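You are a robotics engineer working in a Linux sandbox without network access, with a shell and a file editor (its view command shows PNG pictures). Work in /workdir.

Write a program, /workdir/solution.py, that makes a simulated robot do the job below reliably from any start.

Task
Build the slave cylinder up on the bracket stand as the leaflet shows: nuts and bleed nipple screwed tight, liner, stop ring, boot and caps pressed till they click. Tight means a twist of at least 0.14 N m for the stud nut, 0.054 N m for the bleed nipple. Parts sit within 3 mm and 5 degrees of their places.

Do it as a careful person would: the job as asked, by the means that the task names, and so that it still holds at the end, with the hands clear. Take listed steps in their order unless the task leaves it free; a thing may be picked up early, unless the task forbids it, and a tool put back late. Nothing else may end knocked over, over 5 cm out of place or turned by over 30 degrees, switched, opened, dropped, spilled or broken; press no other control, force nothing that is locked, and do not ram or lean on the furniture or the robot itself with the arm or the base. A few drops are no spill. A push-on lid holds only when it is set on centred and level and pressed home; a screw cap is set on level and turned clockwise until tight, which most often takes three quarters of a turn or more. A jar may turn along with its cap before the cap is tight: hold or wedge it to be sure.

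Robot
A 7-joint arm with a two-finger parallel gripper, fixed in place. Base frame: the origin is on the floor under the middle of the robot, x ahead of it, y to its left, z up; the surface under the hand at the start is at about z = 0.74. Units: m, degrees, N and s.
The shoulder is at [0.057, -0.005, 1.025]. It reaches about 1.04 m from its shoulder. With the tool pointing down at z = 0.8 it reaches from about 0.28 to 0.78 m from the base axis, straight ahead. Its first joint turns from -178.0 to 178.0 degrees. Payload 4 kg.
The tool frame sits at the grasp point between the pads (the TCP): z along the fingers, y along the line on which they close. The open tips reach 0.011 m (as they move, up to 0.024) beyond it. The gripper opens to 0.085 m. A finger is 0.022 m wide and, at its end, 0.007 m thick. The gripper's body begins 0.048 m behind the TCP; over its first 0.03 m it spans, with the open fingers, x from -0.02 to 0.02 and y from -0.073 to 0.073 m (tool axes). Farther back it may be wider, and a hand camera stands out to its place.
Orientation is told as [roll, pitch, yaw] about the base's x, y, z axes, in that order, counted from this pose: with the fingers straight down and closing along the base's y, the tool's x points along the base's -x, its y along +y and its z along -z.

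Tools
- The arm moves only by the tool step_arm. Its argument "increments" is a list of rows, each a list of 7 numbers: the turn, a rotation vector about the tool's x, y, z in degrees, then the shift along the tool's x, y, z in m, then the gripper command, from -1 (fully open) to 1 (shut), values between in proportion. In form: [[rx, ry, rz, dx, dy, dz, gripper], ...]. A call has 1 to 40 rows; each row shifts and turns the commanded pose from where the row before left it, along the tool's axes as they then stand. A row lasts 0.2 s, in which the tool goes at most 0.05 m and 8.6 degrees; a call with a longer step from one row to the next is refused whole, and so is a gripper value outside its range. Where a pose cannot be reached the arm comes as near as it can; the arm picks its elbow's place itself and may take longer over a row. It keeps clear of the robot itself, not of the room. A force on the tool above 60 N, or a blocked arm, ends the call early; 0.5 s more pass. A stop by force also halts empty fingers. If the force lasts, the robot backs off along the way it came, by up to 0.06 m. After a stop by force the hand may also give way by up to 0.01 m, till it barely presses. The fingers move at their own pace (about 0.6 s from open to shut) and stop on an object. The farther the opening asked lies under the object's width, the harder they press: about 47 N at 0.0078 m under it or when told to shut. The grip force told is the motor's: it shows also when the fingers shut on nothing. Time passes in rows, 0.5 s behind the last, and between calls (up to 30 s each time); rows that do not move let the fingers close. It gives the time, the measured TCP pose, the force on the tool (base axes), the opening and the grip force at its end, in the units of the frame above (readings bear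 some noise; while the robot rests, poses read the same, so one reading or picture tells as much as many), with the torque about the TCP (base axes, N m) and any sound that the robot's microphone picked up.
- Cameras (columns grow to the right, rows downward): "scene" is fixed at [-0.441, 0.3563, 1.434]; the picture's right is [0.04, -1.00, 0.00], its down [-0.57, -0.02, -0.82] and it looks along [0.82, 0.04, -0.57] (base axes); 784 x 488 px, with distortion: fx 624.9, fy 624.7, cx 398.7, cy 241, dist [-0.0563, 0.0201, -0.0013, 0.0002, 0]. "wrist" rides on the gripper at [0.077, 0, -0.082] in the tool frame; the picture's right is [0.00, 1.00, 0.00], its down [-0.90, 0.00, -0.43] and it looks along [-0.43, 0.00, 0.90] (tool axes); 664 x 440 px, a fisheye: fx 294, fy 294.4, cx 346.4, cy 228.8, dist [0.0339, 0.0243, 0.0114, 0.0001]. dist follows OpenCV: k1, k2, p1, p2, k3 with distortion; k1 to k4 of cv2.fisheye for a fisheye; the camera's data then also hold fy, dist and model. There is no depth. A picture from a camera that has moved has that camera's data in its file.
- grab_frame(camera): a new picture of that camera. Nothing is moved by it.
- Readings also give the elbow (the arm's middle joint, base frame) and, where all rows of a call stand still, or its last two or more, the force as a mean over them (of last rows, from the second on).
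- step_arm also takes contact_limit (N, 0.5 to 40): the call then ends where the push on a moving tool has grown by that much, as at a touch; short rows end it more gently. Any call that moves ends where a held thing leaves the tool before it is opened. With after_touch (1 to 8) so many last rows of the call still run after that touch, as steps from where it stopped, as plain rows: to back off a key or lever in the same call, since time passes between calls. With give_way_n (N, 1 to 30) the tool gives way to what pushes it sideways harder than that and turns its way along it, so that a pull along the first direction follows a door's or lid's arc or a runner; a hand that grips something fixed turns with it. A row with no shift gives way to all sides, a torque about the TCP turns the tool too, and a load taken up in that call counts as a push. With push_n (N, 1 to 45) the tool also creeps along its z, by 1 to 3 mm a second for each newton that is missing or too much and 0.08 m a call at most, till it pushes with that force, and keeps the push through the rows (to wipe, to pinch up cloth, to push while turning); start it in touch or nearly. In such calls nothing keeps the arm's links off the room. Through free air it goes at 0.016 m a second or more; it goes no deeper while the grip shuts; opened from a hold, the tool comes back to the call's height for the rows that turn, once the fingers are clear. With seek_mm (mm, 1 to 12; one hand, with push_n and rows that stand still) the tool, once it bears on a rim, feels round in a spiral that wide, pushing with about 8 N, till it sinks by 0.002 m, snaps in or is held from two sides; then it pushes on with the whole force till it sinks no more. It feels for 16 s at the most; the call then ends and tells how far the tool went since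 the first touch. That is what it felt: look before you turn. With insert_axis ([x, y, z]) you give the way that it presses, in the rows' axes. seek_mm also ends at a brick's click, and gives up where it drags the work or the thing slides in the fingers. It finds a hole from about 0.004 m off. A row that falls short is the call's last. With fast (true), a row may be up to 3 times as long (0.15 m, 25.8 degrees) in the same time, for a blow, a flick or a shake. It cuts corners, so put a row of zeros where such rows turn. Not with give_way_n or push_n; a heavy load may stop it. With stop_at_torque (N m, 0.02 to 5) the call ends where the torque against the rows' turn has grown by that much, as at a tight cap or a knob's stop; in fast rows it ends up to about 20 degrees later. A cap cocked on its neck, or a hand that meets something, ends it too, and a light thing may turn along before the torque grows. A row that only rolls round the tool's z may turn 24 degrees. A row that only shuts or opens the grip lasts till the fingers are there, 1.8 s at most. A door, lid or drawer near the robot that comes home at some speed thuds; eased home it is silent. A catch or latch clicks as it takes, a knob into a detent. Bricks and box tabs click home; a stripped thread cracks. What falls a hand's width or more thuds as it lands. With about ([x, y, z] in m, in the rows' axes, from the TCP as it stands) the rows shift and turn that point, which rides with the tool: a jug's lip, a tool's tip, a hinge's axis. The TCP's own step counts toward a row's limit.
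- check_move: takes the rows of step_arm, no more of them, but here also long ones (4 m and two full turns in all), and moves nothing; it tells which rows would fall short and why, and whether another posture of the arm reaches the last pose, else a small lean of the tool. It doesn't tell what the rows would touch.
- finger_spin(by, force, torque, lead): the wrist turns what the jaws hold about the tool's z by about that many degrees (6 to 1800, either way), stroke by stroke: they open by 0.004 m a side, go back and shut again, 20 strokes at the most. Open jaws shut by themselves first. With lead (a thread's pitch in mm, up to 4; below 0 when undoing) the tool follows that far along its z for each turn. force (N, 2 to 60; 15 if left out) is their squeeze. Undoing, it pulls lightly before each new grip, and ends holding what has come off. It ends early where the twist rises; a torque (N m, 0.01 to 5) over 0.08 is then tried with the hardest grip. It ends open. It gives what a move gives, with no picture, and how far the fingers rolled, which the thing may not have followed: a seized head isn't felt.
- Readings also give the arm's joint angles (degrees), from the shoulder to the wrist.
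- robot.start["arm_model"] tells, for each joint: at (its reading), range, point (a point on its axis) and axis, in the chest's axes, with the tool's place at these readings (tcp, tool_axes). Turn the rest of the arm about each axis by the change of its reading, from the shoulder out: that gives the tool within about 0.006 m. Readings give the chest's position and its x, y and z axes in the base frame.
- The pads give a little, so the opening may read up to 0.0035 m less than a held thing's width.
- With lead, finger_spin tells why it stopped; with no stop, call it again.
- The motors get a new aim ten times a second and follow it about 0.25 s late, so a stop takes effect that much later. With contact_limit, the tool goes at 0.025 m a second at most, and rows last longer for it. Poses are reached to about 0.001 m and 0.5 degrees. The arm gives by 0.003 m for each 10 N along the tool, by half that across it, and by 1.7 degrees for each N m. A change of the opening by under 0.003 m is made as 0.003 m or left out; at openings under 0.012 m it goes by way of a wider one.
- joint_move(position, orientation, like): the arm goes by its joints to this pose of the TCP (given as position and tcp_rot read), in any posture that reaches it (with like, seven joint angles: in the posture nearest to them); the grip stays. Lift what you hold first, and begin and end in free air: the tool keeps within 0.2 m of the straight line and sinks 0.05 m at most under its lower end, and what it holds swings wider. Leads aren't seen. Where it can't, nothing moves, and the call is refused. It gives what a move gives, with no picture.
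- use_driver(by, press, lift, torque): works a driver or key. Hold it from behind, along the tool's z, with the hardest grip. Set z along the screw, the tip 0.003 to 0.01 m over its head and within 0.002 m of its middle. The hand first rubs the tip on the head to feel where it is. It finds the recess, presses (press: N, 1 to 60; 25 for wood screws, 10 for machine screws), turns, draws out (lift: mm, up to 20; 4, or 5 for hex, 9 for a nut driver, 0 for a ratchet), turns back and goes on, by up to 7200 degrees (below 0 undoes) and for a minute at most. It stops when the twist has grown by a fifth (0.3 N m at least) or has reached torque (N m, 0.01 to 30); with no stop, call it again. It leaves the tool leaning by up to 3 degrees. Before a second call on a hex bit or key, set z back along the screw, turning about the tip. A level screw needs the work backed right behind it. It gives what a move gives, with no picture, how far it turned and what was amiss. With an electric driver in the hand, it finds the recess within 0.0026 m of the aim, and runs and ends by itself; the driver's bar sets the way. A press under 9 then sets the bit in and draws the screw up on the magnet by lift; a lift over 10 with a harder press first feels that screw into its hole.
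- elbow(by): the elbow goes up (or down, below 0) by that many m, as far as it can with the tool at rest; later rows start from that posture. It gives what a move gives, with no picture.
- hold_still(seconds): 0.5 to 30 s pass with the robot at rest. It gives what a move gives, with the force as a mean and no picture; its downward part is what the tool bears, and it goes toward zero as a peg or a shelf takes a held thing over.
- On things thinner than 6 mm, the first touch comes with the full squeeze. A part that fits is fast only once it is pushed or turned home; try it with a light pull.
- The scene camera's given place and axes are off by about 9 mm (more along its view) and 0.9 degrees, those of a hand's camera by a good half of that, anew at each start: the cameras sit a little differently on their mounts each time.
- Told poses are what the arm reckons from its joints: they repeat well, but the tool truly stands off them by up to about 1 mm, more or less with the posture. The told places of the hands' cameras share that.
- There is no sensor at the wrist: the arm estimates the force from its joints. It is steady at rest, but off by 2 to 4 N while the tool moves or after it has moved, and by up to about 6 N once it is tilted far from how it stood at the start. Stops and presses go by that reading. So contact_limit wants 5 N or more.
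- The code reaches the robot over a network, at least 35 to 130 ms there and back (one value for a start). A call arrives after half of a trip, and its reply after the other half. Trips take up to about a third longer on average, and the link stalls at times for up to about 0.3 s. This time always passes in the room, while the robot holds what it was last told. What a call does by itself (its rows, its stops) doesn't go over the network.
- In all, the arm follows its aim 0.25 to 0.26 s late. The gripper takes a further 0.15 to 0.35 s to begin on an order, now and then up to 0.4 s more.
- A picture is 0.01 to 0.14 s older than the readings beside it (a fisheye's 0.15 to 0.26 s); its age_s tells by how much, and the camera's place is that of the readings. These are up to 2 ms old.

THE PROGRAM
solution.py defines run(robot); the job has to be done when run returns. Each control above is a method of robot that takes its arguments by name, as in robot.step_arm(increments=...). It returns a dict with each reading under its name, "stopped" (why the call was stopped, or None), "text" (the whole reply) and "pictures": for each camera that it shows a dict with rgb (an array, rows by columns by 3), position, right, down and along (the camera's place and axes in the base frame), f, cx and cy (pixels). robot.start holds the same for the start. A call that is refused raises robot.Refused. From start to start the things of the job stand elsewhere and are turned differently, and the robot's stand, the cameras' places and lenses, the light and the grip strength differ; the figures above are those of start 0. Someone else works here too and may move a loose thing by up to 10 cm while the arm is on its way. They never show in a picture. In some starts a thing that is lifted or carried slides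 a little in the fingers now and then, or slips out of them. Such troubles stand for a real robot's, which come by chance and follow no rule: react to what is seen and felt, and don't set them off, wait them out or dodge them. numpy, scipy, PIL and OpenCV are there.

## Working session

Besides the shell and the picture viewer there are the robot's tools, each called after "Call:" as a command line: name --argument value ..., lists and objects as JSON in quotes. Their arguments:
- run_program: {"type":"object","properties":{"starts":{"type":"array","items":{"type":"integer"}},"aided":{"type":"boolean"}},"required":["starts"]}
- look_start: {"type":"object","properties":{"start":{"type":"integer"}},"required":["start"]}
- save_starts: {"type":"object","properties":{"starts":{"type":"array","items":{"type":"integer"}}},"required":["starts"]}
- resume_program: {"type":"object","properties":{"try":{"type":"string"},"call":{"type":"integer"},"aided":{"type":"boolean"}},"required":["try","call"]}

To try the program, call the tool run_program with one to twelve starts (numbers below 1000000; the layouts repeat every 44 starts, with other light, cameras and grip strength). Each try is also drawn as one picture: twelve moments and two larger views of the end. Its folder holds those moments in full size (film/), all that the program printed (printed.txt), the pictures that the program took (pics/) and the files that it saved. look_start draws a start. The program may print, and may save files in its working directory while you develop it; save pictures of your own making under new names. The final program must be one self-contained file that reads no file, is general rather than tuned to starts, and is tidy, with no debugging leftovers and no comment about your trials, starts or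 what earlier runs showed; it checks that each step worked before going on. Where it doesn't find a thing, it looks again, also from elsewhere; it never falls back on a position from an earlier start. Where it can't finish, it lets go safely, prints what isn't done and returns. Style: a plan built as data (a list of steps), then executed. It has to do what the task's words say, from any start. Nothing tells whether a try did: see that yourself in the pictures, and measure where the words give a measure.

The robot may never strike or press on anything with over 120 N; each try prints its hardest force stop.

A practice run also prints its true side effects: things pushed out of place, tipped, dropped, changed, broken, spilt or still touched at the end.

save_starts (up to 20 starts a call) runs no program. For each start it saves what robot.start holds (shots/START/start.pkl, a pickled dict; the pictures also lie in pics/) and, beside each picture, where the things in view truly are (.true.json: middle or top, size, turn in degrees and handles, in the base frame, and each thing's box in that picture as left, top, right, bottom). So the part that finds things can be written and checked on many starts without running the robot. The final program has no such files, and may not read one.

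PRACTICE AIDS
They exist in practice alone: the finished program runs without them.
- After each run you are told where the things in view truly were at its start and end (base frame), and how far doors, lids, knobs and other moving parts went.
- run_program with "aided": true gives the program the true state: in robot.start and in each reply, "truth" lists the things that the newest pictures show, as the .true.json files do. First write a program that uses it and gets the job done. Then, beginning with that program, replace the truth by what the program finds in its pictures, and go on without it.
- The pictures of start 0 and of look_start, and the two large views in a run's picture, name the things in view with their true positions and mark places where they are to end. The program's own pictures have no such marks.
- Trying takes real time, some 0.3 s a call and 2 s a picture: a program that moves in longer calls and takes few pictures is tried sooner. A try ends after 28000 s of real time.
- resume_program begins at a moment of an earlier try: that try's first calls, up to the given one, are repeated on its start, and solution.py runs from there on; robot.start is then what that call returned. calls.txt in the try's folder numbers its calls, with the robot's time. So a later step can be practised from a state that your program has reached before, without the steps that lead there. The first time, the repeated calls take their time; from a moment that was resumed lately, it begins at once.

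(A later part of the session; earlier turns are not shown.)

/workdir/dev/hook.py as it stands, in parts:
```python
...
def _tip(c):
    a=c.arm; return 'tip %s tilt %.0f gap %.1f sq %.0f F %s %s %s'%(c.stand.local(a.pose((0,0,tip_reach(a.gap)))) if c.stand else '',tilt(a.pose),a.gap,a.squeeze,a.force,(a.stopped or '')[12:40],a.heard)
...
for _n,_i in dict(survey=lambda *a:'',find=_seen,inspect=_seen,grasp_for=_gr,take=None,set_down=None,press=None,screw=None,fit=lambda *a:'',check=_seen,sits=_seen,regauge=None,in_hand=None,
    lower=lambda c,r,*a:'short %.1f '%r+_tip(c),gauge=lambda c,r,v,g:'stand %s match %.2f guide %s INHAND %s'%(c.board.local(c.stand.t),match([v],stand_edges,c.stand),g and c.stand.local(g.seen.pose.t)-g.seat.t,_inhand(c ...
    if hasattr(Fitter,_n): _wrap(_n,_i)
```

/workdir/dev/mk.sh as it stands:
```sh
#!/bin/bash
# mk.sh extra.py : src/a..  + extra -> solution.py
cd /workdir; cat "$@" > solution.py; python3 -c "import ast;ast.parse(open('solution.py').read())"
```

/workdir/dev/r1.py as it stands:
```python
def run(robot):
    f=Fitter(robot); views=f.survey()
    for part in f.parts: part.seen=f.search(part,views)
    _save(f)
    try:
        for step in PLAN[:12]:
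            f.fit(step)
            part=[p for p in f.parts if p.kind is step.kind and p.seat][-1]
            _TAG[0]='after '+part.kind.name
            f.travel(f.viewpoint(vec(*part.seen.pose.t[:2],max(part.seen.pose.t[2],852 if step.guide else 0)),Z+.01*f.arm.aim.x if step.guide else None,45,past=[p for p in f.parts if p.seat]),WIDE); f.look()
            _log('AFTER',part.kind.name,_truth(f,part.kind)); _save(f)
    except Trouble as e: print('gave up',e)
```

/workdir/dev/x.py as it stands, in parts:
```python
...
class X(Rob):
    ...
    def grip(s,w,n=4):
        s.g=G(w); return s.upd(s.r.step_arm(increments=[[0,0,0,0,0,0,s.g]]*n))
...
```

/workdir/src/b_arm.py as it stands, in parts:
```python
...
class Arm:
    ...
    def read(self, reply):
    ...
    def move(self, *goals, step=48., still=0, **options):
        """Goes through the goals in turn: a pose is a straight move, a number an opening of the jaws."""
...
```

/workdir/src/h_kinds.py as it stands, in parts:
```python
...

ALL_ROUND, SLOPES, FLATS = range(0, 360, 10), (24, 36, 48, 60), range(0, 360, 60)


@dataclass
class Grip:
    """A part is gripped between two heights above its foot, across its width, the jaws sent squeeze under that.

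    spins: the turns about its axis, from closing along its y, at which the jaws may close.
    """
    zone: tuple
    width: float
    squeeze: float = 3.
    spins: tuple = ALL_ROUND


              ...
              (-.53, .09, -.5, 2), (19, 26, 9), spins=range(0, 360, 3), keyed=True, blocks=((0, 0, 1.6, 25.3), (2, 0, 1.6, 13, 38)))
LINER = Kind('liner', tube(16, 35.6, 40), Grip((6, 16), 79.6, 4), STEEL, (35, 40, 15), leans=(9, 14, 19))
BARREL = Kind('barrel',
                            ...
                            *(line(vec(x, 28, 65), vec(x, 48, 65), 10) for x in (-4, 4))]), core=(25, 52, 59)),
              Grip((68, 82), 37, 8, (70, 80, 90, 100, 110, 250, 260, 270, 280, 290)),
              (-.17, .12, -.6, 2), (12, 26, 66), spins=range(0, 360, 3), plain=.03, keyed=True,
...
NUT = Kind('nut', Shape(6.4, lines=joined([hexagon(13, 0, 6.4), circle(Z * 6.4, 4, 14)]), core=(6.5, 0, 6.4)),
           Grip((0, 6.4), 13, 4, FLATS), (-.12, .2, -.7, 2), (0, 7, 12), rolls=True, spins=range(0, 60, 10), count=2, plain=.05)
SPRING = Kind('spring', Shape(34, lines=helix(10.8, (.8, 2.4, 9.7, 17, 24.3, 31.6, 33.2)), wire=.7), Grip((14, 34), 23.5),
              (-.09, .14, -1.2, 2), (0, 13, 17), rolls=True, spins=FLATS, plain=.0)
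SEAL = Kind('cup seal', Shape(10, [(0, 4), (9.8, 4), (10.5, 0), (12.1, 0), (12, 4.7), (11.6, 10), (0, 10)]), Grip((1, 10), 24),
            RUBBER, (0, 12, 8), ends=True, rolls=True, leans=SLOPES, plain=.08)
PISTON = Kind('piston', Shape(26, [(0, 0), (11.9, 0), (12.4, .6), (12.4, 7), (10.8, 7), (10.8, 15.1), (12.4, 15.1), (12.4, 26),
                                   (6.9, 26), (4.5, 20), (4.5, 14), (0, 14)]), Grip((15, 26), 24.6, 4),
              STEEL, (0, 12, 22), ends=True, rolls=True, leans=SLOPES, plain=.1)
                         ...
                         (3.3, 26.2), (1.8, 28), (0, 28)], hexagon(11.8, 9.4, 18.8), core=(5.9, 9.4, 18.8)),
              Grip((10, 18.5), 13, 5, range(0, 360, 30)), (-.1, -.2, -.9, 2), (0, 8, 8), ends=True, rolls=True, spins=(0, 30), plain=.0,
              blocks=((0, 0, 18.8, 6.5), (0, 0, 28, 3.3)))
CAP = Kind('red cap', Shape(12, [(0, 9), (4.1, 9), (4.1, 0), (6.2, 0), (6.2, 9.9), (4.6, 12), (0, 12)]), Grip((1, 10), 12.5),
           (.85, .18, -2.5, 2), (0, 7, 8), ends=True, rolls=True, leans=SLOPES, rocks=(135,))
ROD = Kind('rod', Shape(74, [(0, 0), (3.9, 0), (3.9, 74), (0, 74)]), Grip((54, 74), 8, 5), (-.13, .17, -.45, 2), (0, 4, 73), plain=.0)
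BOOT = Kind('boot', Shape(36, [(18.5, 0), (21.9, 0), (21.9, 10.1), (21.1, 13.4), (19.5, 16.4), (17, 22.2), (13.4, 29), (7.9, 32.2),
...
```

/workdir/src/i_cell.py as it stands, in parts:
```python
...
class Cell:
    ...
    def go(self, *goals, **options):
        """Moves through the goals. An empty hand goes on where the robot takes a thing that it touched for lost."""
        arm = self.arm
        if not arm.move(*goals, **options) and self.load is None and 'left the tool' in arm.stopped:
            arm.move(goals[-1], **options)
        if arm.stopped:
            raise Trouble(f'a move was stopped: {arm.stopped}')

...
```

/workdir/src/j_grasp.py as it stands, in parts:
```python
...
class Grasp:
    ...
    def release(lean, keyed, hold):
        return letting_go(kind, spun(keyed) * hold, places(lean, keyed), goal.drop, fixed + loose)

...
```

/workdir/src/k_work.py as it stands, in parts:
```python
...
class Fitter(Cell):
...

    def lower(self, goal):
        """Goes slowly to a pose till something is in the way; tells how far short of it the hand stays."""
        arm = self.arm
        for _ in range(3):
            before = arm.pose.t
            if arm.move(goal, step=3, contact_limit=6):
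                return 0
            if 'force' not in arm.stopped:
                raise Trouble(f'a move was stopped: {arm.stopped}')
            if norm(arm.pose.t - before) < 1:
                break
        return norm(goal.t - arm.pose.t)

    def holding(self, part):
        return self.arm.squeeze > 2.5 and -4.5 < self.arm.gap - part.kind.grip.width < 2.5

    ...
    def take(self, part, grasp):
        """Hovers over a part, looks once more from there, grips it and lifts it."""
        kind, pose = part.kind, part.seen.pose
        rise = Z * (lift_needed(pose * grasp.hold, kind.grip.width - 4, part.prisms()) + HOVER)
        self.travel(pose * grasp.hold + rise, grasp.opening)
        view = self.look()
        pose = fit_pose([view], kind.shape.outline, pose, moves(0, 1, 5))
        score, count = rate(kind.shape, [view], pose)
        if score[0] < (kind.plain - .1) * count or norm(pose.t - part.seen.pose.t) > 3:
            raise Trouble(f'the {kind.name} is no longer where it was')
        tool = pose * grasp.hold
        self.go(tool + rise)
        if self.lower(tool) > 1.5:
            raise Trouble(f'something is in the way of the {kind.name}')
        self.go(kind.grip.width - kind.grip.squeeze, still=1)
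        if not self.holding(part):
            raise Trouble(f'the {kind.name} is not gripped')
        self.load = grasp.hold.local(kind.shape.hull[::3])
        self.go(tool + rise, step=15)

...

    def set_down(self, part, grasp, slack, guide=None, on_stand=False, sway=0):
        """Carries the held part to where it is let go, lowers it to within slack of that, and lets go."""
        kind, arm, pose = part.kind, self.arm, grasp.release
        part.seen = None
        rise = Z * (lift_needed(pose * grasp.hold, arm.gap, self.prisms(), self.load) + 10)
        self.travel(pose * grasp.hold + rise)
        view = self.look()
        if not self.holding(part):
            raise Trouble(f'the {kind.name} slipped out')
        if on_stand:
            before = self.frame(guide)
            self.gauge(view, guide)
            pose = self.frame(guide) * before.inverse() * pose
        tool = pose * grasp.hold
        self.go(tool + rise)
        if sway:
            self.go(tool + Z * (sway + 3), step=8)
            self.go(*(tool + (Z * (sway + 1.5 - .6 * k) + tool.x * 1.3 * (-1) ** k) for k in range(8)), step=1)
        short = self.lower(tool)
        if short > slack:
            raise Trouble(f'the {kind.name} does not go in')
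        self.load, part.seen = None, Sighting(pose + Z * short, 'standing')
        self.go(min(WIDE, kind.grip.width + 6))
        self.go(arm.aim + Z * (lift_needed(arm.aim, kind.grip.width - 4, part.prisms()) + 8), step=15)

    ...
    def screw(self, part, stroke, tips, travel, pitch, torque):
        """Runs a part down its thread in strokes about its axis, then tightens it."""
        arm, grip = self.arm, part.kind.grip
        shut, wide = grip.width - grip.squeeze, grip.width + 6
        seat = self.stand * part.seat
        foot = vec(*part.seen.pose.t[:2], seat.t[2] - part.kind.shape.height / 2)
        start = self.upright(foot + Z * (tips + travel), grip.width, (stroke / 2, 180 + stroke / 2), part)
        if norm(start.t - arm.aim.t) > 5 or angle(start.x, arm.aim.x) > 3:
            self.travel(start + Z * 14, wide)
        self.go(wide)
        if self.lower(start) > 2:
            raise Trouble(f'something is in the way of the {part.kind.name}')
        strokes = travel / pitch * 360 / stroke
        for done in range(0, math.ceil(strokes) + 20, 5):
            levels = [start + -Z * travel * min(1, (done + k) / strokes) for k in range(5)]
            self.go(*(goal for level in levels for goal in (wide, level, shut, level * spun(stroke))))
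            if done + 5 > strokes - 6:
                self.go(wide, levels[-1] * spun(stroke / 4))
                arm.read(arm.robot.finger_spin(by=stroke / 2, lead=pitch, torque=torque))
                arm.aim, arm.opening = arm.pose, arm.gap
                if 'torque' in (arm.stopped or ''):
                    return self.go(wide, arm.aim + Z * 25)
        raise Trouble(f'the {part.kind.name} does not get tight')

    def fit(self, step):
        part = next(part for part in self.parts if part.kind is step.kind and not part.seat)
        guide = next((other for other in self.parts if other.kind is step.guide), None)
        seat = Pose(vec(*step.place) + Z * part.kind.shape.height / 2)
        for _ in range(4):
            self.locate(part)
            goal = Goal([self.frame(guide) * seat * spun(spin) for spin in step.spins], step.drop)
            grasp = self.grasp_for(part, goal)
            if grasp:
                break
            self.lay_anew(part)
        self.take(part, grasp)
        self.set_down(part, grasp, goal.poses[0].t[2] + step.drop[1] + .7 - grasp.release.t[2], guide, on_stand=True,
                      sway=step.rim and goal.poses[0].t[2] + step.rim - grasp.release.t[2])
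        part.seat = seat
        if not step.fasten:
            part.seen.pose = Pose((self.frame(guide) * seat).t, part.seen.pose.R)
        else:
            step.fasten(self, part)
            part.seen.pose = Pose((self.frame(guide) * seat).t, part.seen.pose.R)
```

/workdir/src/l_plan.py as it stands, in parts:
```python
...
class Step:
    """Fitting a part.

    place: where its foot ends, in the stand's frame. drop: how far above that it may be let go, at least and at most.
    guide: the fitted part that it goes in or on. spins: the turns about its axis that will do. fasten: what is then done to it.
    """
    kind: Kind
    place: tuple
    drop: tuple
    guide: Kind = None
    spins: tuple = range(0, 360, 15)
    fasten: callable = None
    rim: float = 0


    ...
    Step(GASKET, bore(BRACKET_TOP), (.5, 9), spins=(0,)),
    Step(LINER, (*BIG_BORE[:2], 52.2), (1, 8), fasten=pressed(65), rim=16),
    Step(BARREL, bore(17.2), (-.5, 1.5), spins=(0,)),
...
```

Call:
resume_program --try "027_start8" --call 58 --aided true

```text
start 8: the program ran to its end; ended at 198 s after 40 calls; force stops 0; side effects: slave liner is still touched; picture: runs/031_start8/film.png
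truly, at the start (base frame, m): flange gasket middle [0.164, 0.734, 0.761], turned -45.0 degrees; cylinder barrel middle [0.17, 0.57, 0.793], turned -45.0 degrees; thick washer middle [0.085, 0.672, 0.761], turned -45.0 degrees; thick washer middle [0.12, 0.636, 0.761], turned -45.0 degrees; return spring middle [0.55, 0.293, 0.769], turned -166.0 degrees; cup seal middle [0.641, 0.181, 0.757], turned 13.0 degrees; cylinder piston middle [0.449, 0.136, 0.765], turned -165.0 degrees; clutch rod middle [0.636, 0.276, 0.789], turned -45.0 degrees; steel liner middle [0.258, 0.639, 0.76], turned 126.0 degrees; stud nut middle [0.046, 0.633, 0.763], turned -45.0 degrees; stud nut middle [0.081, 0.598, 0.763], turned -45.0 degrees; brass stop ring middle [0.683, 0.26, 0.756], turned -44.0 degrees; bleed nipple middle [0.591, 0.112, 0.746], turned 156.0 degrees; red dust cap middle [0.553, 0.146, 0.758], turned 22.0 degrees; rubber boot middle [0.519, 0.078, 0.77], turned 159.0 degrees; blue rod tip middle [0.634, 0.333, 0.76], turned -17.0 degrees
truly, at the end (base frame, m): flange gasket middle [0.414, 0.43, 0.821], turned -44.0 degrees; cylinder barrel middle [0.17, 0.57, 0.793], turned -45.0 degrees; thick washer middle [0.085, 0.672, 0.761], turned -45.0 degrees; thick washer middle [0.12, 0.636, 0.761], turned -45.0 degrees; return spring middle [0.55, 0.293, 0.769], turned -166.0 degrees; cup seal middle [0.641, 0.181, 0.757], turned 13.0 degrees; cylinder piston middle [0.449, 0.136, 0.765], turned -165.0 degrees; clutch rod middle [0.636, 0.276, 0.789], turned -45.0 degrees; steel liner middle [0.334, 0.51, 0.83], turned -84.0 degrees; stud nut middle [0.046, 0.633, 0.763], turned -45.0 degrees; stud nut middle [0.081, 0.597, 0.763], turned -45.0 degrees; brass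 stop ring middle [0.683, 0.26, 0.756], turned -44.0 degrees; bleed nipple middle [0.591, 0.112, 0.746], turned 156.0 degrees; red dust cap middle [0.553, 0.146, 0.758], turned 22.0 degrees; rubber boot middle [0.519, 0.078, 0.77], turned 159.0 degrees; blue rod tip middle [0.634, 0.333, 0.76], turned -17.0 degrees
tip [-25.5  -3.4  89.3] tilt 0 gap 79.0 sq 53 F [-0.5 -2.3 -0.9]   ['[-25.   -3.5  87.4] 0 -84.0']
[0. 0. 0.] short 0.7 [-3.1 -2.3 -0.2] ['[-25.   -3.5  68.4] 1 -84.0']
[1.1 0.  0. ] short 6.3 [-3.6 -1.6 -0.4] ['[-24.3  -2.8  74.4] 2 -84.0']
   seek 6 s tip [-26.2  -3.8  69.1] tilt 0 gap 79.0 sq 53 F [-2.2 -3.   1.1] ow 5: it sank and bears agai  ['[-25.   -3.5  67.4] 3 -83.0']
[0.6 1.  0. ] short 6.6 [-0.7 -1.2 -0.5] ['[-25.   -2.1  74.4] 3 -83.0']
   seek 3 s tip [-26.1  -3.9  68.9] tilt 0 gap 79.0 sq 52 F [-2.4 -0.9 -0.2] ow 5: it sank and bears agai  ['[-25.7  -2.8  67.4] 4 -83.0']
[-0.5  1.   0. ] short 0.3 [-1.6 -1.9 -1.3] ['[-25.7  -2.8  67.4] 4 -83.0']
[-1.1  0.   0. ] short 8.2 [-0.1 -1.4  0.3] ['[-25.7  -4.2  76.4] 4 -83.0']
   seek 18 s tip [-26.3  -4.1  69. ] tilt 0 gap 79.0 sq 52 F [ 1.3 -1.2  4.9]   ['[-25.   -3.5  67.4] 3 -82.0']
[-0.6 -1.   0. ] short 6.8 [ 0.6  1.1 -0.9] ['[-25.   -3.5  74.4] 3 -83.0']
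   seek 3 s tip [-26.4  -3.7  69.2] tilt 0 gap 79.0 sq 52 F [-2.1 -3.2  1. ] ow 5: it sank and bears agai  ['[-25.7  -2.8  67.4] 3 -84.0']
[ 0.6 -1.   0. ] short 6.1 [-2.  -1.   0.8] ['[-24.3  -2.8  73.4] 3 -84.0']
   seek 6 s tip [-26.2  -3.9  69. ] tilt 0 gap 79.0 sq 52 F [-2.9 -1.5  0.9] ow 5: it sank and bears agai  ['[-25.   -3.5  67.4] 3 -84.0']
```

Call:
resume_program --try "027_start4" --call 112 --aided true

```text
start 4: the program ran to its end; ended at 305 s after 44 calls; force stops 0; side effects: slave washer0 is still touched; picture: runs/032_start4/film.png
truly, at the start (base frame, m): flange gasket middle [0.235, 0.663, 0.761], turned -45.0 degrees; cylinder barrel middle [0.241, 0.5, 0.793], turned -45.0 degrees; thick washer middle [0.156, 0.601, 0.761], turned -45.0 degrees; thick washer middle [0.191, 0.566, 0.761], turned -45.0 degrees; return spring middle [0.576, 0.177, 0.769], turned 24.0 degrees; cup seal middle [0.564, 0.071, 0.757], turned -27.0 degrees; cylinder piston middle [0.624, 0.262, 0.765], turned -148.0 degrees; clutch rod middle [0.707, 0.205, 0.789], turned -45.0 degrees; steel liner middle [0.315, 0.576, 0.76], turned -45.0 degrees; stud nut middle [0.117, 0.562, 0.763], turned -45.0 degrees; stud nut middle [0.152, 0.527, 0.763], turned -45.0 degrees; brass stop ring middle [0.572, 0.295, 0.756], turned 112.0 degrees; bleed nipple middle [0.538, 0.044, 0.758], turned -169.0 degrees; red dust cap middle [0.605, 0.37, 0.758], turned 133.0 degrees; rubber boot middle [0.691, 0.1, 0.77], turned 149.0 degrees; blue rod tip middle [0.764, 0.21, 0.76], turned -11.0 degrees
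truly, at the end (base frame, m): flange gasket middle [0.485, 0.361, 0.821], turned -45.0 degrees; cylinder barrel middle [0.487, 0.363, 0.81], turned -45.0 degrees; thick washer middle [0.513, 0.332, 0.851], turned 105.0 degrees; thick washer middle [0.191, 0.566, 0.761], turned -45.0 degrees; return spring middle [0.576, 0.177, 0.769], turned 24.0 degrees; cup seal middle [0.564, 0.071, 0.757], turned -27.0 degrees; cylinder piston middle [0.624, 0.262, 0.765], turned -148.0 degrees; clutch rod middle [0.707, 0.205, 0.789], turned -45.0 degrees; steel liner middle [0.405, 0.44, 0.812], turned 105.0 degrees; stud nut middle [0.117, 0.562, 0.763], turned -45.0 degrees; stud nut middle [0.152, 0.527, 0.763], turned -45.0 degrees; brass stop ring middle [0.572, 0.295, 0.756], turned 112.0 degrees; bleed nipple middle [0.538, 0.044, 0.758], turned -169.0 degrees; red dust cap middle [0.605, 0.37, 0.758], turned 134.0 degrees; rubber boot middle [0.691, 0.1, 0.77], turned 149.0 degrees; blue rod tip middle [0.764, 0.21, 0.76], turned -11.0 degrees
tip [127.7  -3.   98.1] tilt 0 gap 18.7 sq 39 F [ 1.9 -1.3 -0.5]   ['[128.7  -2.8 103.5] 0 105.0']
[0. 0. 0.] short 12.7 [-0.2 -1.3  0.9] ['[128.7  -2.8  91.5] 0 105.0']
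   seek 4 s tip [125.7  -2.7  77.1] tilt 0 gap 18.7 sq 39 F [-0.4 -2.1 -0.4] ow 5: it sank and bears agai  ['[127.3  -2.8  82.5] 0 105.0']
[1.1 0.  0. ] short 12.6 [ 0.4 -1.1 -0.5] ['[129.4  -2.1  91.5] 1 105.0']
   seek 5 s tip [124.8  -3.3  77.3] tilt 0 gap 18.7 sq 39 F [ 0.6 -1.7 -1.2] ow 5: it sank and bears agai  ['[125.9  -2.8  82.5] 0 105.0']
[0.6 1.  0. ] short 12.7 [ 1.1 -1.3 -0.4] ['[128.7  -1.4  91.5] 0 105.0']
   seek 6 s tip [125.2  -3.7  77.1] tilt 0 gap 18.7 sq 38 F [-0.1 -1.4  0.7] ow 5: it sank and bears agai  ['[126.6  -3.5  82.5] 1 106.0']
[-0.5  1.   0. ] short 11.4 [-0.2 -0.3  1. ] ['[127.3  -2.8  90.5] 1 106.0']
   seek 6 s tip [125.6  -3.6  76.8] tilt 1 gap 18.7 sq 39 F [ 0.8  0.  -0.3] ow 5: it sank and bears agai  ['[126.6  -3.5  82.5] 1 107.0']
[-1.1  0.   0. ] short 3.8 [ 1.2 -0.3 -0.7] ['[127.3  -2.8  82.5] 1 106.0']
   seek 6 s tip [126.   -2.8  77.3] tilt 0 gap 18.7 sq 38 F [-0.7 -0.7  0.1] ow 5: it sank and bears agai  ['[126.6  -2.1  82.5] 0 106.0']
[-0.6 -1.   0. ] short 12.6 [ 0.1 -1.3  0. ] ['[128.7  -2.8  91.5] 1 105.0']
   seek 4 s tip [126.2  -3.3  77.1] tilt 0 gap 18.7 sq 39 F [0.6 0.2 0.8] ow 5: it sank and bears agai  ['[127.3  -2.8  82.5] 1 105.0']
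[ 0.6 -1.   0. ] short 12.7 [-0.3 -2.   0. ] ['[130.1  -2.8  91.5] 1 105.0']
   seek 6 s tip [124.8  -3.3  77. ] tilt 0 gap 18.7 sq 39 F [ 1.2 -2.1  0.4] ow 5: it sank and bears agai  ['[125.9  -2.8  82.5] 1 105.0']
```

```bash
cd /workdir; grep -l -i crack runs/*/printed.txt; for r in 013 014 015 016; do echo == $r; cut -c1-210 runs/${r}_start3/printed.txt | grep -v '^    ' | tail -12; done; tail -25 runs/015_start3/solution.py
```

```text
== 013
at t 266.9 tip [127.14  -3.47  84.2 ] a [-0.1  0.3 -0.3] F [0.3, 0.4, 1.6] T [0.0, -0.16, 0.13] gap 0.02 gf 0.1  
5 strokes t 281.2 tip [127.37  -2.84  83.7 ] a [-0.1 -0.2  0.2] F [-0.4, -0.2, 0.5] T [-0.04, -0.06, -0.08] gap 0.02 gf 0.1  
5 strokes t 296.5 tip [127.42  -2.45  81.6 ] a [-0.1 -0.2  0.3] F [-0.6, 0.4, -0.5] T [0.14, -0.15, 0.04] gap 0.02 gf 0.0  
5 strokes t 312.1 tip [128.04  -3.    79.99] a [-0.1 -0.1  0.3] F [0.4, 0.3, 0.7] T [0.11, 0.14, -0.1] gap 0.0197 gf 0.1  
closed t 313.7 tip [127.75  -3.62  80.17] a [-0.2  0.1  0.1] F [0.8, -0.4, 1.1] T [0.12, 0.28, -0.14] gap 0.0148 gf 26.4  
  turned t 314.9 tip [127.69  -3.49  80.07] a [  0.1   0.2 -20. ] F [1.0, 0.4, 0.8] T [0.07, 0.02, 0.03] gap 0.0148 gf 26.5  
== 014
  turned t 379.6 tip [127.23  -3.66  79.85] a [ -0.1   0.  -20. ] F [1.3, 0.2, 0.6] T [0.17, 0.24, -0.08] gap 0.0128 gf 22.4  
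  turned t 380.8 tip [127.14  -3.55  79.75] a [  0.    0.  -29.8] F [0.3, 0.2, 0.4] T [0.1, -0.03, -0.14] gap 0.0128 gf 22.4  
  turned t 382.0 tip [127.14  -3.41  79.75] a [  0.    0.  -39.7] F [1.3, 0.4, 1.0] T [0.08, 0.08, -0.11] gap 0.0128 gf 22.6  
  turned t 383.3 tip [127.14  -3.41  79.75] a [  0.    0.  -49.9] F [-0.5, 0.0, 0.5] T [0.14, -0.13, -0.04] gap 0.0128 gf 22.2  
  turned t 384.5 tip [127.14  -3.27  79.65] a [  0.   0. -60.] F [0.7, 2.5, 2.2] T [-0.32, 0.05, 0.08] gap 0.0128 gf 21.8  
closed t 388.8 tip [127.21  -3.9   80.15] a [0.  0.  0.2] F [1.4, 1.0, 0.8] T [0.03, 0.13, 0.08] gap 0.0128 gf 21.9  
  turned t 390.0 tip [127.1   -3.86  80.15] a [ 0.   0.1 -9.9] F [0.9, 0.3, 0.3] T [0.13, 0.08, -0.01] gap 0.0128 gf 22.5  
  turned t 391.2 tip [127.11  -3.64  80.05] a [ -0.1  -0.3 -20.2] F [0.5, 2.4, 1.0] T [-0.18, 0.01, 0.06] gap 0.0128 gf 22.4  
  turned t 392.4 tip [127.01  -3.6   80.05] a [ -0.1  -0.2 -29.9] F [0.2, 0.7, 0.3] T [-0.06, -0.01, -0.05] gap 0.0128 gf 22.2  
  turned t 393.6 tip [126.94  -3.5   80.05] a [  0.   -0.2 -40. ] F [1.1, 0.7, 0.9] T [0.17, 0.15, -0.03] gap 0.0133 gf 22.4  
  turned t 394.9 tip [127.09  -3.19  80.05] a [  0.1  -0.3 -49.7] F [0.5, 0.4, 1.1] T [0.09, -0.09, 0.13] gap 0.0133 gf 22.7  
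  turned t 396.1 tip [126.96  -3.07  79.96] a [  0.1  -0.3 -59.7] F [2.0, 1.6, -0.1] T [-0.04, 0.18, 0.04] gap 0.0139 gf 25.9  
== 015
  turned t 426.5 tip [127.31  -3.05  80.05] a [ 0.3  0.1 -4.3] F [-0.1, 0.5, 1.4] T [0.25, -0.02, 0.11] gap 0.0133 gf 45.9  
  turned t 427.9 tip [127.32  -2.9   79.95] a [ 0.3  0.1 -9.3] F [1.6, 1.4, 0.4] T [-0.17, 0.16, 0.11] gap 0.0136 gf 45.8  
  turned t 429.2 tip [127.18  -2.89  79.95] a [  0.3   0.1 -14.2] F [0.7, 0.8, 0.0] T [0.15, 0.12, 0.2] gap 0.0136 gf 45.7  
  turned t 430.6 tip [127.17  -2.75  79.96] a [  0.1   0.  -19.4] F [0.4, 3.5, 1.2] T [0.05, 0.02, 0.17] gap 0.0145 gf 45.7  
  turned t 431.9 tip [127.42  -2.87  79.96] a [  0.2   0.1 -24.4] F [1.7, -1.3, 0.1] T [0.39, 0.13, 0.14] gap 0.0145 gf 45.2  
  turned t 433.3 tip [127.14  -2.72  79.87] a [  0.2   0.1 -29.6] F [0.8, 0.9, 1.6] T [0.16, 0.03, 0.13] gap 0.0148 gf 46.4  
  turned t 434.6 tip [127.63  -3.06  79.87] a [  0.    0.  -34.7] F [1.2, 0.9, 1.0] T [0.17, -0.03, 0.01] gap 0.0148 gf 46.0  
  turned t 436.0 tip [127.74  -3.08  79.87] a [ -0.    0.1 -39.7] F [1.9, 0.3, 0.5] T [0.01, 0.2, 0.09] gap 0.0148 gf 45.2  
  turned t 437.3 tip [127.72  -3.05  79.87] a [  0.1   0.1 -44.6] F [0.8, 0.3, 0.0] T [0.22, -0.13, 0.07] gap 0.0148 gf 45.7  
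  turned t 438.7 tip [127.82  -3.06  79.87] a [  0.1   0.2 -50. ] F [1.6, 0.6, 0.2] T [0.08, 0.13, -0.09] gap 0.0148 gf 46.0  
  turned t 440.0 tip [127.76  -3.02  79.86] a [  0.1   0.  -55. ] F [0.8, 1.2, 1.2] T [-0.01, 0.17, -0.11] gap 0.0145 gf 45.8  
  turned t 441.4 tip [127.71  -2.85  79.76] a [  0.2   0.1 -59.9] F [1.3, 0.1, 1.7] T [0.15, 0.18, -0.18] gap 0.0139 gf 45.8  
== 016
piston at t 678.0 tip [236.21 -47.67  19.41] a [-0.1 -0.1  0.1] F [1.0, 1.3, 1.0] T [0.02, 0.16, -0.12] gap 0.0391 gf 0.1  
piston gripped t 680.1 tip [236.19 -47.6   18.3 ] a [-0.1 -0.1  0.1] F [1.0, 1.3, 1.0] T [0.0, 0.17, -0.11] gap 0.0244 gf 18.2  
piston lifted t 681.9 tip [235.9  -47.74  48.3 ] a [-0.1 -0.1  0.1] F [0.7, 1.2, -0.1] T [-0.11, 0.01, -0.05] gap 0.0244 gf 17.9  
above t 688.1 tip [ 85.86  -3.62 120.5 ] a [-0.1 -0.1  0.1] F [1.3, 1.4, 1.1] T [-0.01, 0.18, 0.04] gap 0.0244 gf 17.9  
down t 691.0 tip [ 85.35  -3.62 100.8 ] a [0.  0.  0.1] F [-1.1, 1.9, 1.3] T [-0.16, 0.06, -0.04] gap 0.0244 gf 18.1  
open t 692.7 tip [ 85.7   -3.41 101.52] a [0.  0.  0.1] F [2.8, 1.6, 0.0] T [-0.1, 0.28, -0.06] gap 0.0328 gf 0.0  
ring at t 701.3 tip [193.29  42.16  11.61] a [-0.1 -0.   0.1] F [0.5, 1.6, 1.1] T [-0.07, -0.12, -0.05] gap 0.0429 gf 0.1 stopped in row 5: the force on the tool changed by as much a 
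ring gripped t 703.1 tip [193.18  42.27  10.06] a [0.  0.  0.1] F [0.5, 2.2, 1.6] T [0.05, -0.03, 0.11] gap 0.0255 gf 0.1  
ring lifted t 704.9 tip [193.44  42.48  39.7 ] a [-0.1 -0.1  0.1] F [-0.2, 0.8, 1.2] T [-0.06, -0.22, -0.13] gap 0.0261 gf 0.1  
above t 710.5 tip [ 85.6   -3.59 106.6 ] a [-0.1 -0.   0.1] F [0.9, 1.5, 1.8] T [0.12, 0.14, -0.05] gap 0.0261 gf 0.1  
down t 712.0 tip [85.6  -2.74 99.5 ] a [-0.1 -0.   0.1] F [0.9, 1.3, 1.0] T [0.0, 0.08, 0.05] gap 0.0261 gf 0.0  
open t 713.8 tip [ 85.67  -2.67 100.44] a [-0.1 -0.   0.1] F [0.9, 1.3, 1.0] T [0.02, 0.07, 0.06] gap 0.0368 gf 0.0  
        return s.go(P-R[:,2]*tip(w),R,**kw)
    def over(s,P,R,w,h=.96):
        if s.cp[2]<h-.01: s.go(np.r_[s.cp[:2],h])
        p=P-R[:,2]*tip(w); s.jm(np.r_[p[:2],h],R)
    def grip(s,w,n=4):
        s.g=G(w); return s.upd(s.r.step_arm(increments=[[0,0,0,0,0,0,s.g]]*n))
    def pick(s,P,R,w,ow,sq,name,lift=.03):
        s.over(P,R,w); s.to(P-R[:,2]*.025,R,w,g=G(ow),still=2); s.shot(name+'_a'); s.to(P,R,w,step=.008,still=1,contact_limit=8); s.lg(name+' at'); s.grip(w-sq); s.lg(name+' gripped')
        s.go(s.cp+lift*Z,step=.01,still=2); s.lg(name+' lifted'); s.shot(name+'_b')
    def truth(s,*names):
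        for t in s.r.grab_frame(camera='wrist').get('truth',[]):
            if any(n in t['name'] for n in names):
                d=np.array(t['centre'])-O; print('   ',t['name'],np.round([d@U*1000,d@V*1000,d[2]*1000],1),t['yaw'],t['tilt'],t.get('foot_top_z'))
SX,SY=85.6,-3.4
def run(robot):
    r=X(robot); r.g=G(20); np.set_printoptions(suppress=True)
    r.grip(20); r.go(r.cp,down(132)); r.truth('nut')
    r.upd(robot.finger_spin(by=30,lead=1.25,torque=.2)); r.lg('spin'); print(r.o['text'][-300:]); r.truth('nut')
    r.upd(robot.finger_spin(by=30,lead=1.25,torque=.2)); r.lg('spin'); print(r.o['text'][-300:]); r.truth('nut')
    yaw=[t['yaw'] for t in robot.grab_frame(camera='wrist')['truth'] if 'nut' in t['name'] and t['centre'][2]>.8][0]
    r.cp,r.cR=r.p.copy(),r.R.copy(); r.go(r.cp,down(120+(yaw+270-120)%60))
    r.grip(0); r.lg('hard')
    for j in range(12):
        r.upd(robot.step_arm(increments=[[0,0,5,0,0,0,1]]+[[0,0,0,0,0,0,1]]*2)); r.lg('  turned'); r.truth('nut')
    r.shot('tight')
```

```bash
cd /workdir; python3 - <<'E'
def sub(f,a,b):
    s=open(f).read(); assert a in s,(f,a); open(f,'w').write(s.replace(a,b))
h='src/h_kinds.py'
sub(h,"    squeeze: float = 3.\n","    squeeze: float = FIRM\n")
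sub(h,"ALL_ROUND, SLOPES, FLATS = range(0, 360, 10), (24, 36, 48, 60), range(0, 360, 60)\n","ALL_ROUND, SLOPES, FLATS = range(0, 360, 10), (24, 36, 48, 60), range(0, 360, 60)\nGENTLE, FIRM = 3., 9.\n")
sub(h,"79.6, 4)","79.6)"); sub(h,"37, 8, (70","37, FIRM, (70"); sub(h,"13, 4, FLATS","13, FIRM, FLATS"); sub(h,"(14, 34), 23.5)","(14, 34), 23.5, GENTLE)")
sub(h,"Grip((1, 10), 24)","Grip((1, 10), 24, GENTLE)"); sub(h,"24.6, 4)","24.6)"); sub(h,"13, 5, range","13, FIRM, range"); sub(h,"(1, 10), 12.5)","(1, 10), 12.5, GENTLE)")
sub(h,"(54, 74), 8, 5)","(54, 74), 8)"); sub(h,"43.8)","43.8, GENTLE)"); sub(h,"15.5)","15.5, GENTLE)")
k='src/k_work.py'
sub(k,"step=3, contact_limit=6","step=step, contact_limit=5"); sub(k,"def lower(self, goal):","def lower(self, goal, step=1.):")
sub(k,"if self.lower(tool) > 1.5:","if self.lower(tool, 2) > 1.5:")
sub(k,'''        self.go(tool + rise)
        if sway:
            self.go(tool + Z * (sway + 3), step=8)
            self.go(*(tool + (Z * (sway + 1.5 - .6 * k) + tool.x * 1.3 * (-1) ** k) for k in range(8)), step=1)
        short = self.lower(tool)
''','''        self.go(tool + (rise - Z * 6), still=3)
        short = self.work_in(tool, slack) if on_stand else self.lower(tool)
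''')
sub(k,", on_stand=False, sway=0):",", on_stand=False):")
sub(k,",\n                      sway=step.rim and goal.poses[0].t[2] + step.rim - grasp.release.t[2])",")")
sub(k,'''    def holding(self''','''    def work_in(self, goal, slack):
        """Lowers the held part; where it bears on a rim, feels round for the opening. Tells how far short it stays."""
        arm = self.arm
        short = self.lower(goal)
        for _ in range(3):
            if short <= slack:
                break
            arm.move(still=5, push_n=5, seek_mm=3, insert_axis=(-Z @ arm.aim.R).tolist())
            arm.aim = arm.pose
            short = arm.pose.t[2] - goal.t[2]
        return short

    def holding(self''')
sub(k,"grip.width - grip.squeeze, grip.width + 6","grip.width - 4, grip.width + 6")
sub(k,"self.go(kind.grip.width - kind.grip.squeeze, still=1)","self.go(max(0, kind.grip.width - kind.grip.squeeze), still=1)")
sub('src/l_plan.py',"    rim: float = 0\n",""); sub('src/l_plan.py',", rim=16","")
sub('dev/hook.py',"    lower=lambda","    work_in=lambda c,r,*a:'short %.1f '%r+_tip(c),lower=lambda")
E
dev/mk.sh src/*.py dev/hook.py dev/r1.py
cat > dev/L <<'E'
#!/bin/bash
# L run [n] : tail of the log
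for r in ${1//,/ }; do echo "== $r"; grep -v -E '^ *[0-9]+ +[0-9]+ (fit) ' /workdir/runs/$r/log.txt | sed -E 's/ +/ /g; s/cpu [0-9]+ //' | cut -c1-${3:-170} | tail -${2:-12}; done
E
chmod +x dev/L
```

```text
(no output)
```

Call:
run_program --starts '[3,4,6,8]' --aided true

```text
start 3: the program ran to its end; ended at 201 s after 102 calls; force stops 0; side effects: none; picture: runs/033_start3/film.png
truly, at the start (base frame, m): flange gasket middle [0.199, 0.628, 0.761], turned -45.0 degrees; cylinder barrel middle [0.205, 0.464, 0.793], turned -45.0 degrees; thick washer middle [0.12, 0.566, 0.761], turned -45.0 degrees; thick washer middle [0.156, 0.53, 0.761], turned -45.0 degrees; return spring middle [0.709, 0.184, 0.769], turned 13.0 degrees; cup seal middle [0.517, 0.025, 0.757], turned -139.0 degrees; cylinder piston middle [0.522, 0.189, 0.765], turned -55.0 degrees; clutch rod middle [0.672, 0.17, 0.789], turned -45.0 degrees; steel liner middle [0.279, 0.541, 0.76], turned -45.0 degrees; stud nut middle [0.081, 0.527, 0.763], turned -45.0 degrees; stud nut middle [0.117, 0.491, 0.763], turned -45.0 degrees; brass stop ring middle [0.556, 0.282, 0.756], turned 135.0 degrees; bleed nipple middle [0.601, 0.265, 0.758], turned -110.0 degrees; red dust cap middle [0.546, -0.073, 0.746], turned -91.0 degrees; rubber boot middle [0.668, 0.072, 0.77], turned -166.0 degrees; blue rod tip middle [0.636, 0.154, 0.76], turned -76.0 degrees
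truly, at the end (base frame, m): flange gasket middle [0.449, 0.324, 0.821], turned -45.0 degrees; cylinder barrel middle [0.206, 0.465, 0.793], turned -44.0 degrees; thick washer middle [0.12, 0.566, 0.761], turned -45.0 degrees; thick washer middle [0.156, 0.53, 0.761], turned -45.0 degrees; return spring middle [0.709, 0.184, 0.769], turned 13.0 degrees; cup seal middle [0.517, 0.025, 0.757], turned -139.0 degrees; cylinder piston middle [0.522, 0.19, 0.765], turned -55.0 degrees; clutch rod middle [0.672, 0.17, 0.789], turned -45.0 degrees; steel liner middle [0.369, 0.405, 0.82], turned -76.0 degrees; stud nut middle [0.081, 0.527, 0.763], turned -45.0 degrees; stud nut middle [0.117, 0.492, 0.763], turned -45.0 degrees; brass stop ring middle [0.557, 0.282, 0.756], turned 135.0 degrees; bleed nipple middle [0.601, 0.265, 0.758], turned -110.0 degrees; red dust cap middle [0.546, -0.073, 0.746], turned -91.0 degrees; rubber boot middle [0.668, 0.072, 0.77], turned -166.0 degrees; blue rod tip middle [0.637, 0.154, 0.76], turned -76.0 degrees
gave up the liner does not click

start 4: the program ran to its end; ended at 279 s after 135 calls; force stops 0; side effects: slave washer1 is still touched; picture: runs/033_start4/film.png
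truly, at the start (base frame, m): flange gasket middle [0.235, 0.663, 0.761], turned -45.0 degrees; cylinder barrel middle [0.241, 0.5, 0.793], turned -45.0 degrees; thick washer middle [0.156, 0.601, 0.761], turned -45.0 degrees; thick washer middle [0.191, 0.566, 0.761], turned -45.0 degrees; return spring middle [0.576, 0.177, 0.769], turned 24.0 degrees; cup seal middle [0.564, 0.071, 0.757], turned -27.0 degrees; cylinder piston middle [0.624, 0.262, 0.765], turned -148.0 degrees; clutch rod middle [0.707, 0.205, 0.789], turned -45.0 degrees; steel liner middle [0.315, 0.576, 0.76], turned -45.0 degrees; stud nut middle [0.117, 0.562, 0.763], turned -45.0 degrees; stud nut middle [0.152, 0.527, 0.763], turned -45.0 degrees; brass stop ring middle [0.572, 0.295, 0.756], turned 112.0 degrees; bleed nipple middle [0.538, 0.044, 0.758], turned -169.0 degrees; red dust cap middle [0.605, 0.37, 0.758], turned 133.0 degrees; rubber boot middle [0.691, 0.1, 0.77], turned 149.0 degrees; blue rod tip middle [0.764, 0.21, 0.76], turned -11.0 degrees
truly, at the end (base frame, m): flange gasket middle [0.484, 0.36, 0.821], turned -45.0 degrees; cylinder barrel middle [0.487, 0.362, 0.81], turned -46.0 degrees; thick washer middle [0.512, 0.332, 0.83], turned 105.0 degrees; thick washer middle [0.456, 0.388, 0.855], turned 105.0 degrees; return spring middle [0.576, 0.178, 0.769], turned 24.0 degrees; cup seal middle [0.564, 0.071, 0.757], turned -27.0 degrees; cylinder piston middle [0.624, 0.262, 0.765], turned -148.0 degrees; clutch rod middle [0.707, 0.205, 0.789], turned -45.0 degrees; steel liner middle [0.405, 0.44, 0.812], turned 104.0 degrees; stud nut middle [0.117, 0.562, 0.763], turned -45.0 degrees; stud nut middle [0.152, 0.527, 0.763], turned -45.0 degrees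; brass stop ring middle [0.572, 0.295, 0.756], turned 112.0 degrees; bleed nipple middle [0.538, 0.044, 0.758], turned -169.0 degrees; red dust cap middle [0.605, 0.37, 0.758], turned 133.0 degrees; rubber boot middle [0.691, 0.1, 0.77], turned 149.0 degrees; blue rod tip middle [0.764, 0.21, 0.76], turned -11.0 degrees
gave up the stand is no longer where it was

start 6: the program ran to its end; ended at 922 s after 358 calls; force stops 0; side effects: slave nipple is still touched; picture: runs/033_start6/film.png
truly, at the start (base frame, m): flange gasket middle [0.199, 0.628, 0.761], turned -45.0 degrees; cylinder barrel middle [0.205, 0.464, 0.793], turned -45.0 degrees; thick washer middle [0.12, 0.566, 0.761], turned -45.0 degrees; thick washer middle [0.156, 0.53, 0.761], turned -45.0 degrees; return spring middle [0.713, 0.126, 0.769], turned -163.0 degrees; cup seal middle [0.662, 0.096, 0.757], turned -129.0 degrees; cylinder piston middle [0.45, 0.093, 0.765], turned 40.0 degrees; clutch rod middle [0.672, 0.17, 0.789], turned -45.0 degrees; steel liner middle [0.298, 0.559, 0.76], turned 50.0 degrees; stud nut middle [0.081, 0.527, 0.763], turned -45.0 degrees; stud nut middle [0.117, 0.491, 0.763], turned -45.0 degrees; brass stop ring middle [0.651, 0.216, 0.756], turned -11.0 degrees; bleed nipple middle [0.56, 0.112, 0.758], turned -78.0 degrees; red dust cap middle [0.482, 0.225, 0.758], turned -55.0 degrees; rubber boot middle [0.598, 0.177, 0.77], turned -93.0 degrees; blue rod tip middle [0.637, 0.036, 0.76], turned -72.0 degrees
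truly, at the end (base frame, m): cylinder barrel middle [0.452, 0.328, 0.81], turned -45.0 degrees; thick washer middle [0.422, 0.353, 0.83], turned 106.0 degrees; clutch rod middle [0.672, 0.17, 0.789], turned -45.0 degrees; steel liner middle [0.369, 0.405, 0.812], turned -159.0 degrees; stud nut middle [0.478, 0.297, 0.834], turned -122.0 degrees; stud nut middle [0.421, 0.353, 0.834], turned -119.0 degrees; brass stop ring middle [0.448, 0.327, 0.851], turned 31.0 degrees; bleed nipple middle [0.428, 0.304, 0.867], turned 72.0 degrees; red dust cap middle [0.482, 0.225, 0.758], turned -55.0 degrees; rubber boot middle [0.597, 0.177, 0.77], turned -93.0 degrees; blue rod tip middle [0.637, 0.036, 0.76], turned -72.0 degrees; bracket stand middle [0.408, 0.366, 0.797], turned -45.0 degrees; slave cylinder job board middle [0.364, 0.322, 0.758], turned -45.0 degrees; slave cylinder leaflet middle [0.625, 0.495, 0.873], turned -50.0 degrees; box spanner middle [0.092, 0.431, 0.812], turned -45.0 degrees
gave up the stand is no longer where it was

start 8: the program ran to its end; ended at 655 s after 222 calls; force stops 0; side effects: none; picture: runs/033_start8/film.png
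truly, at the start (base frame, m): flange gasket middle [0.164, 0.734, 0.761], turned -45.0 degrees; cylinder barrel middle [0.17, 0.57, 0.793], turned -45.0 degrees; thick washer middle [0.085, 0.672, 0.761], turned -45.0 degrees; thick washer middle [0.12, 0.636, 0.761], turned -45.0 degrees; return spring middle [0.55, 0.293, 0.769], turned -166.0 degrees; cup seal middle [0.641, 0.181, 0.757], turned 13.0 degrees; cylinder piston middle [0.449, 0.136, 0.765], turned -165.0 degrees; clutch rod middle [0.636, 0.276, 0.789], turned -45.0 degrees; steel liner middle [0.258, 0.639, 0.76], turned 126.0 degrees; stud nut middle [0.046, 0.633, 0.763], turned -45.0 degrees; stud nut middle [0.081, 0.598, 0.763], turned -45.0 degrees; brass stop ring middle [0.683, 0.26, 0.756], turned -44.0 degrees; bleed nipple middle [0.591, 0.112, 0.746], turned 156.0 degrees; red dust cap middle [0.553, 0.146, 0.758], turned 22.0 degrees; rubber boot middle [0.519, 0.078, 0.77], turned 159.0 degrees; blue rod tip middle [0.634, 0.333, 0.76], turned -17.0 degrees
truly, at the end (base frame, m): flange gasket middle [0.413, 0.431, 0.821], turned -45.0 degrees; cylinder barrel middle [0.416, 0.433, 0.81], turned -45.0 degrees; thick washer middle [0.442, 0.402, 0.83], turned 83.0 degrees; thick washer middle [0.385, 0.459, 0.83], turned 96.0 degrees; return spring middle [0.524, 0.224, 0.769], turned -166.0 degrees; cup seal middle [0.641, 0.181, 0.757], turned 13.0 degrees; cylinder piston middle [0.449, 0.137, 0.765], turned -165.0 degrees; clutch rod middle [0.636, 0.276, 0.789], turned -45.0 degrees; steel liner middle [0.334, 0.511, 0.812], turned -84.0 degrees; stud nut middle [0.442, 0.402, 0.834], turned 64.0 degrees; stud nut middle [0.385, 0.459, 0.834], turned 63.0 degrees; brass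 stop ring middle [0.683, 0.26, 0.756], turned -44.0 degrees; bleed nipple middle [0.591, 0.112, 0.746], turned 156.0 degrees; red dust cap middle [0.553, 0.146, 0.758], turned 22.0 degrees; rubber boot middle [0.519, 0.078, 0.77], turned 159.0 degrees; blue rod tip middle [0.634, 0.333, 0.76], turned -17.0 degrees
gave up the spring is no longer where it was
```

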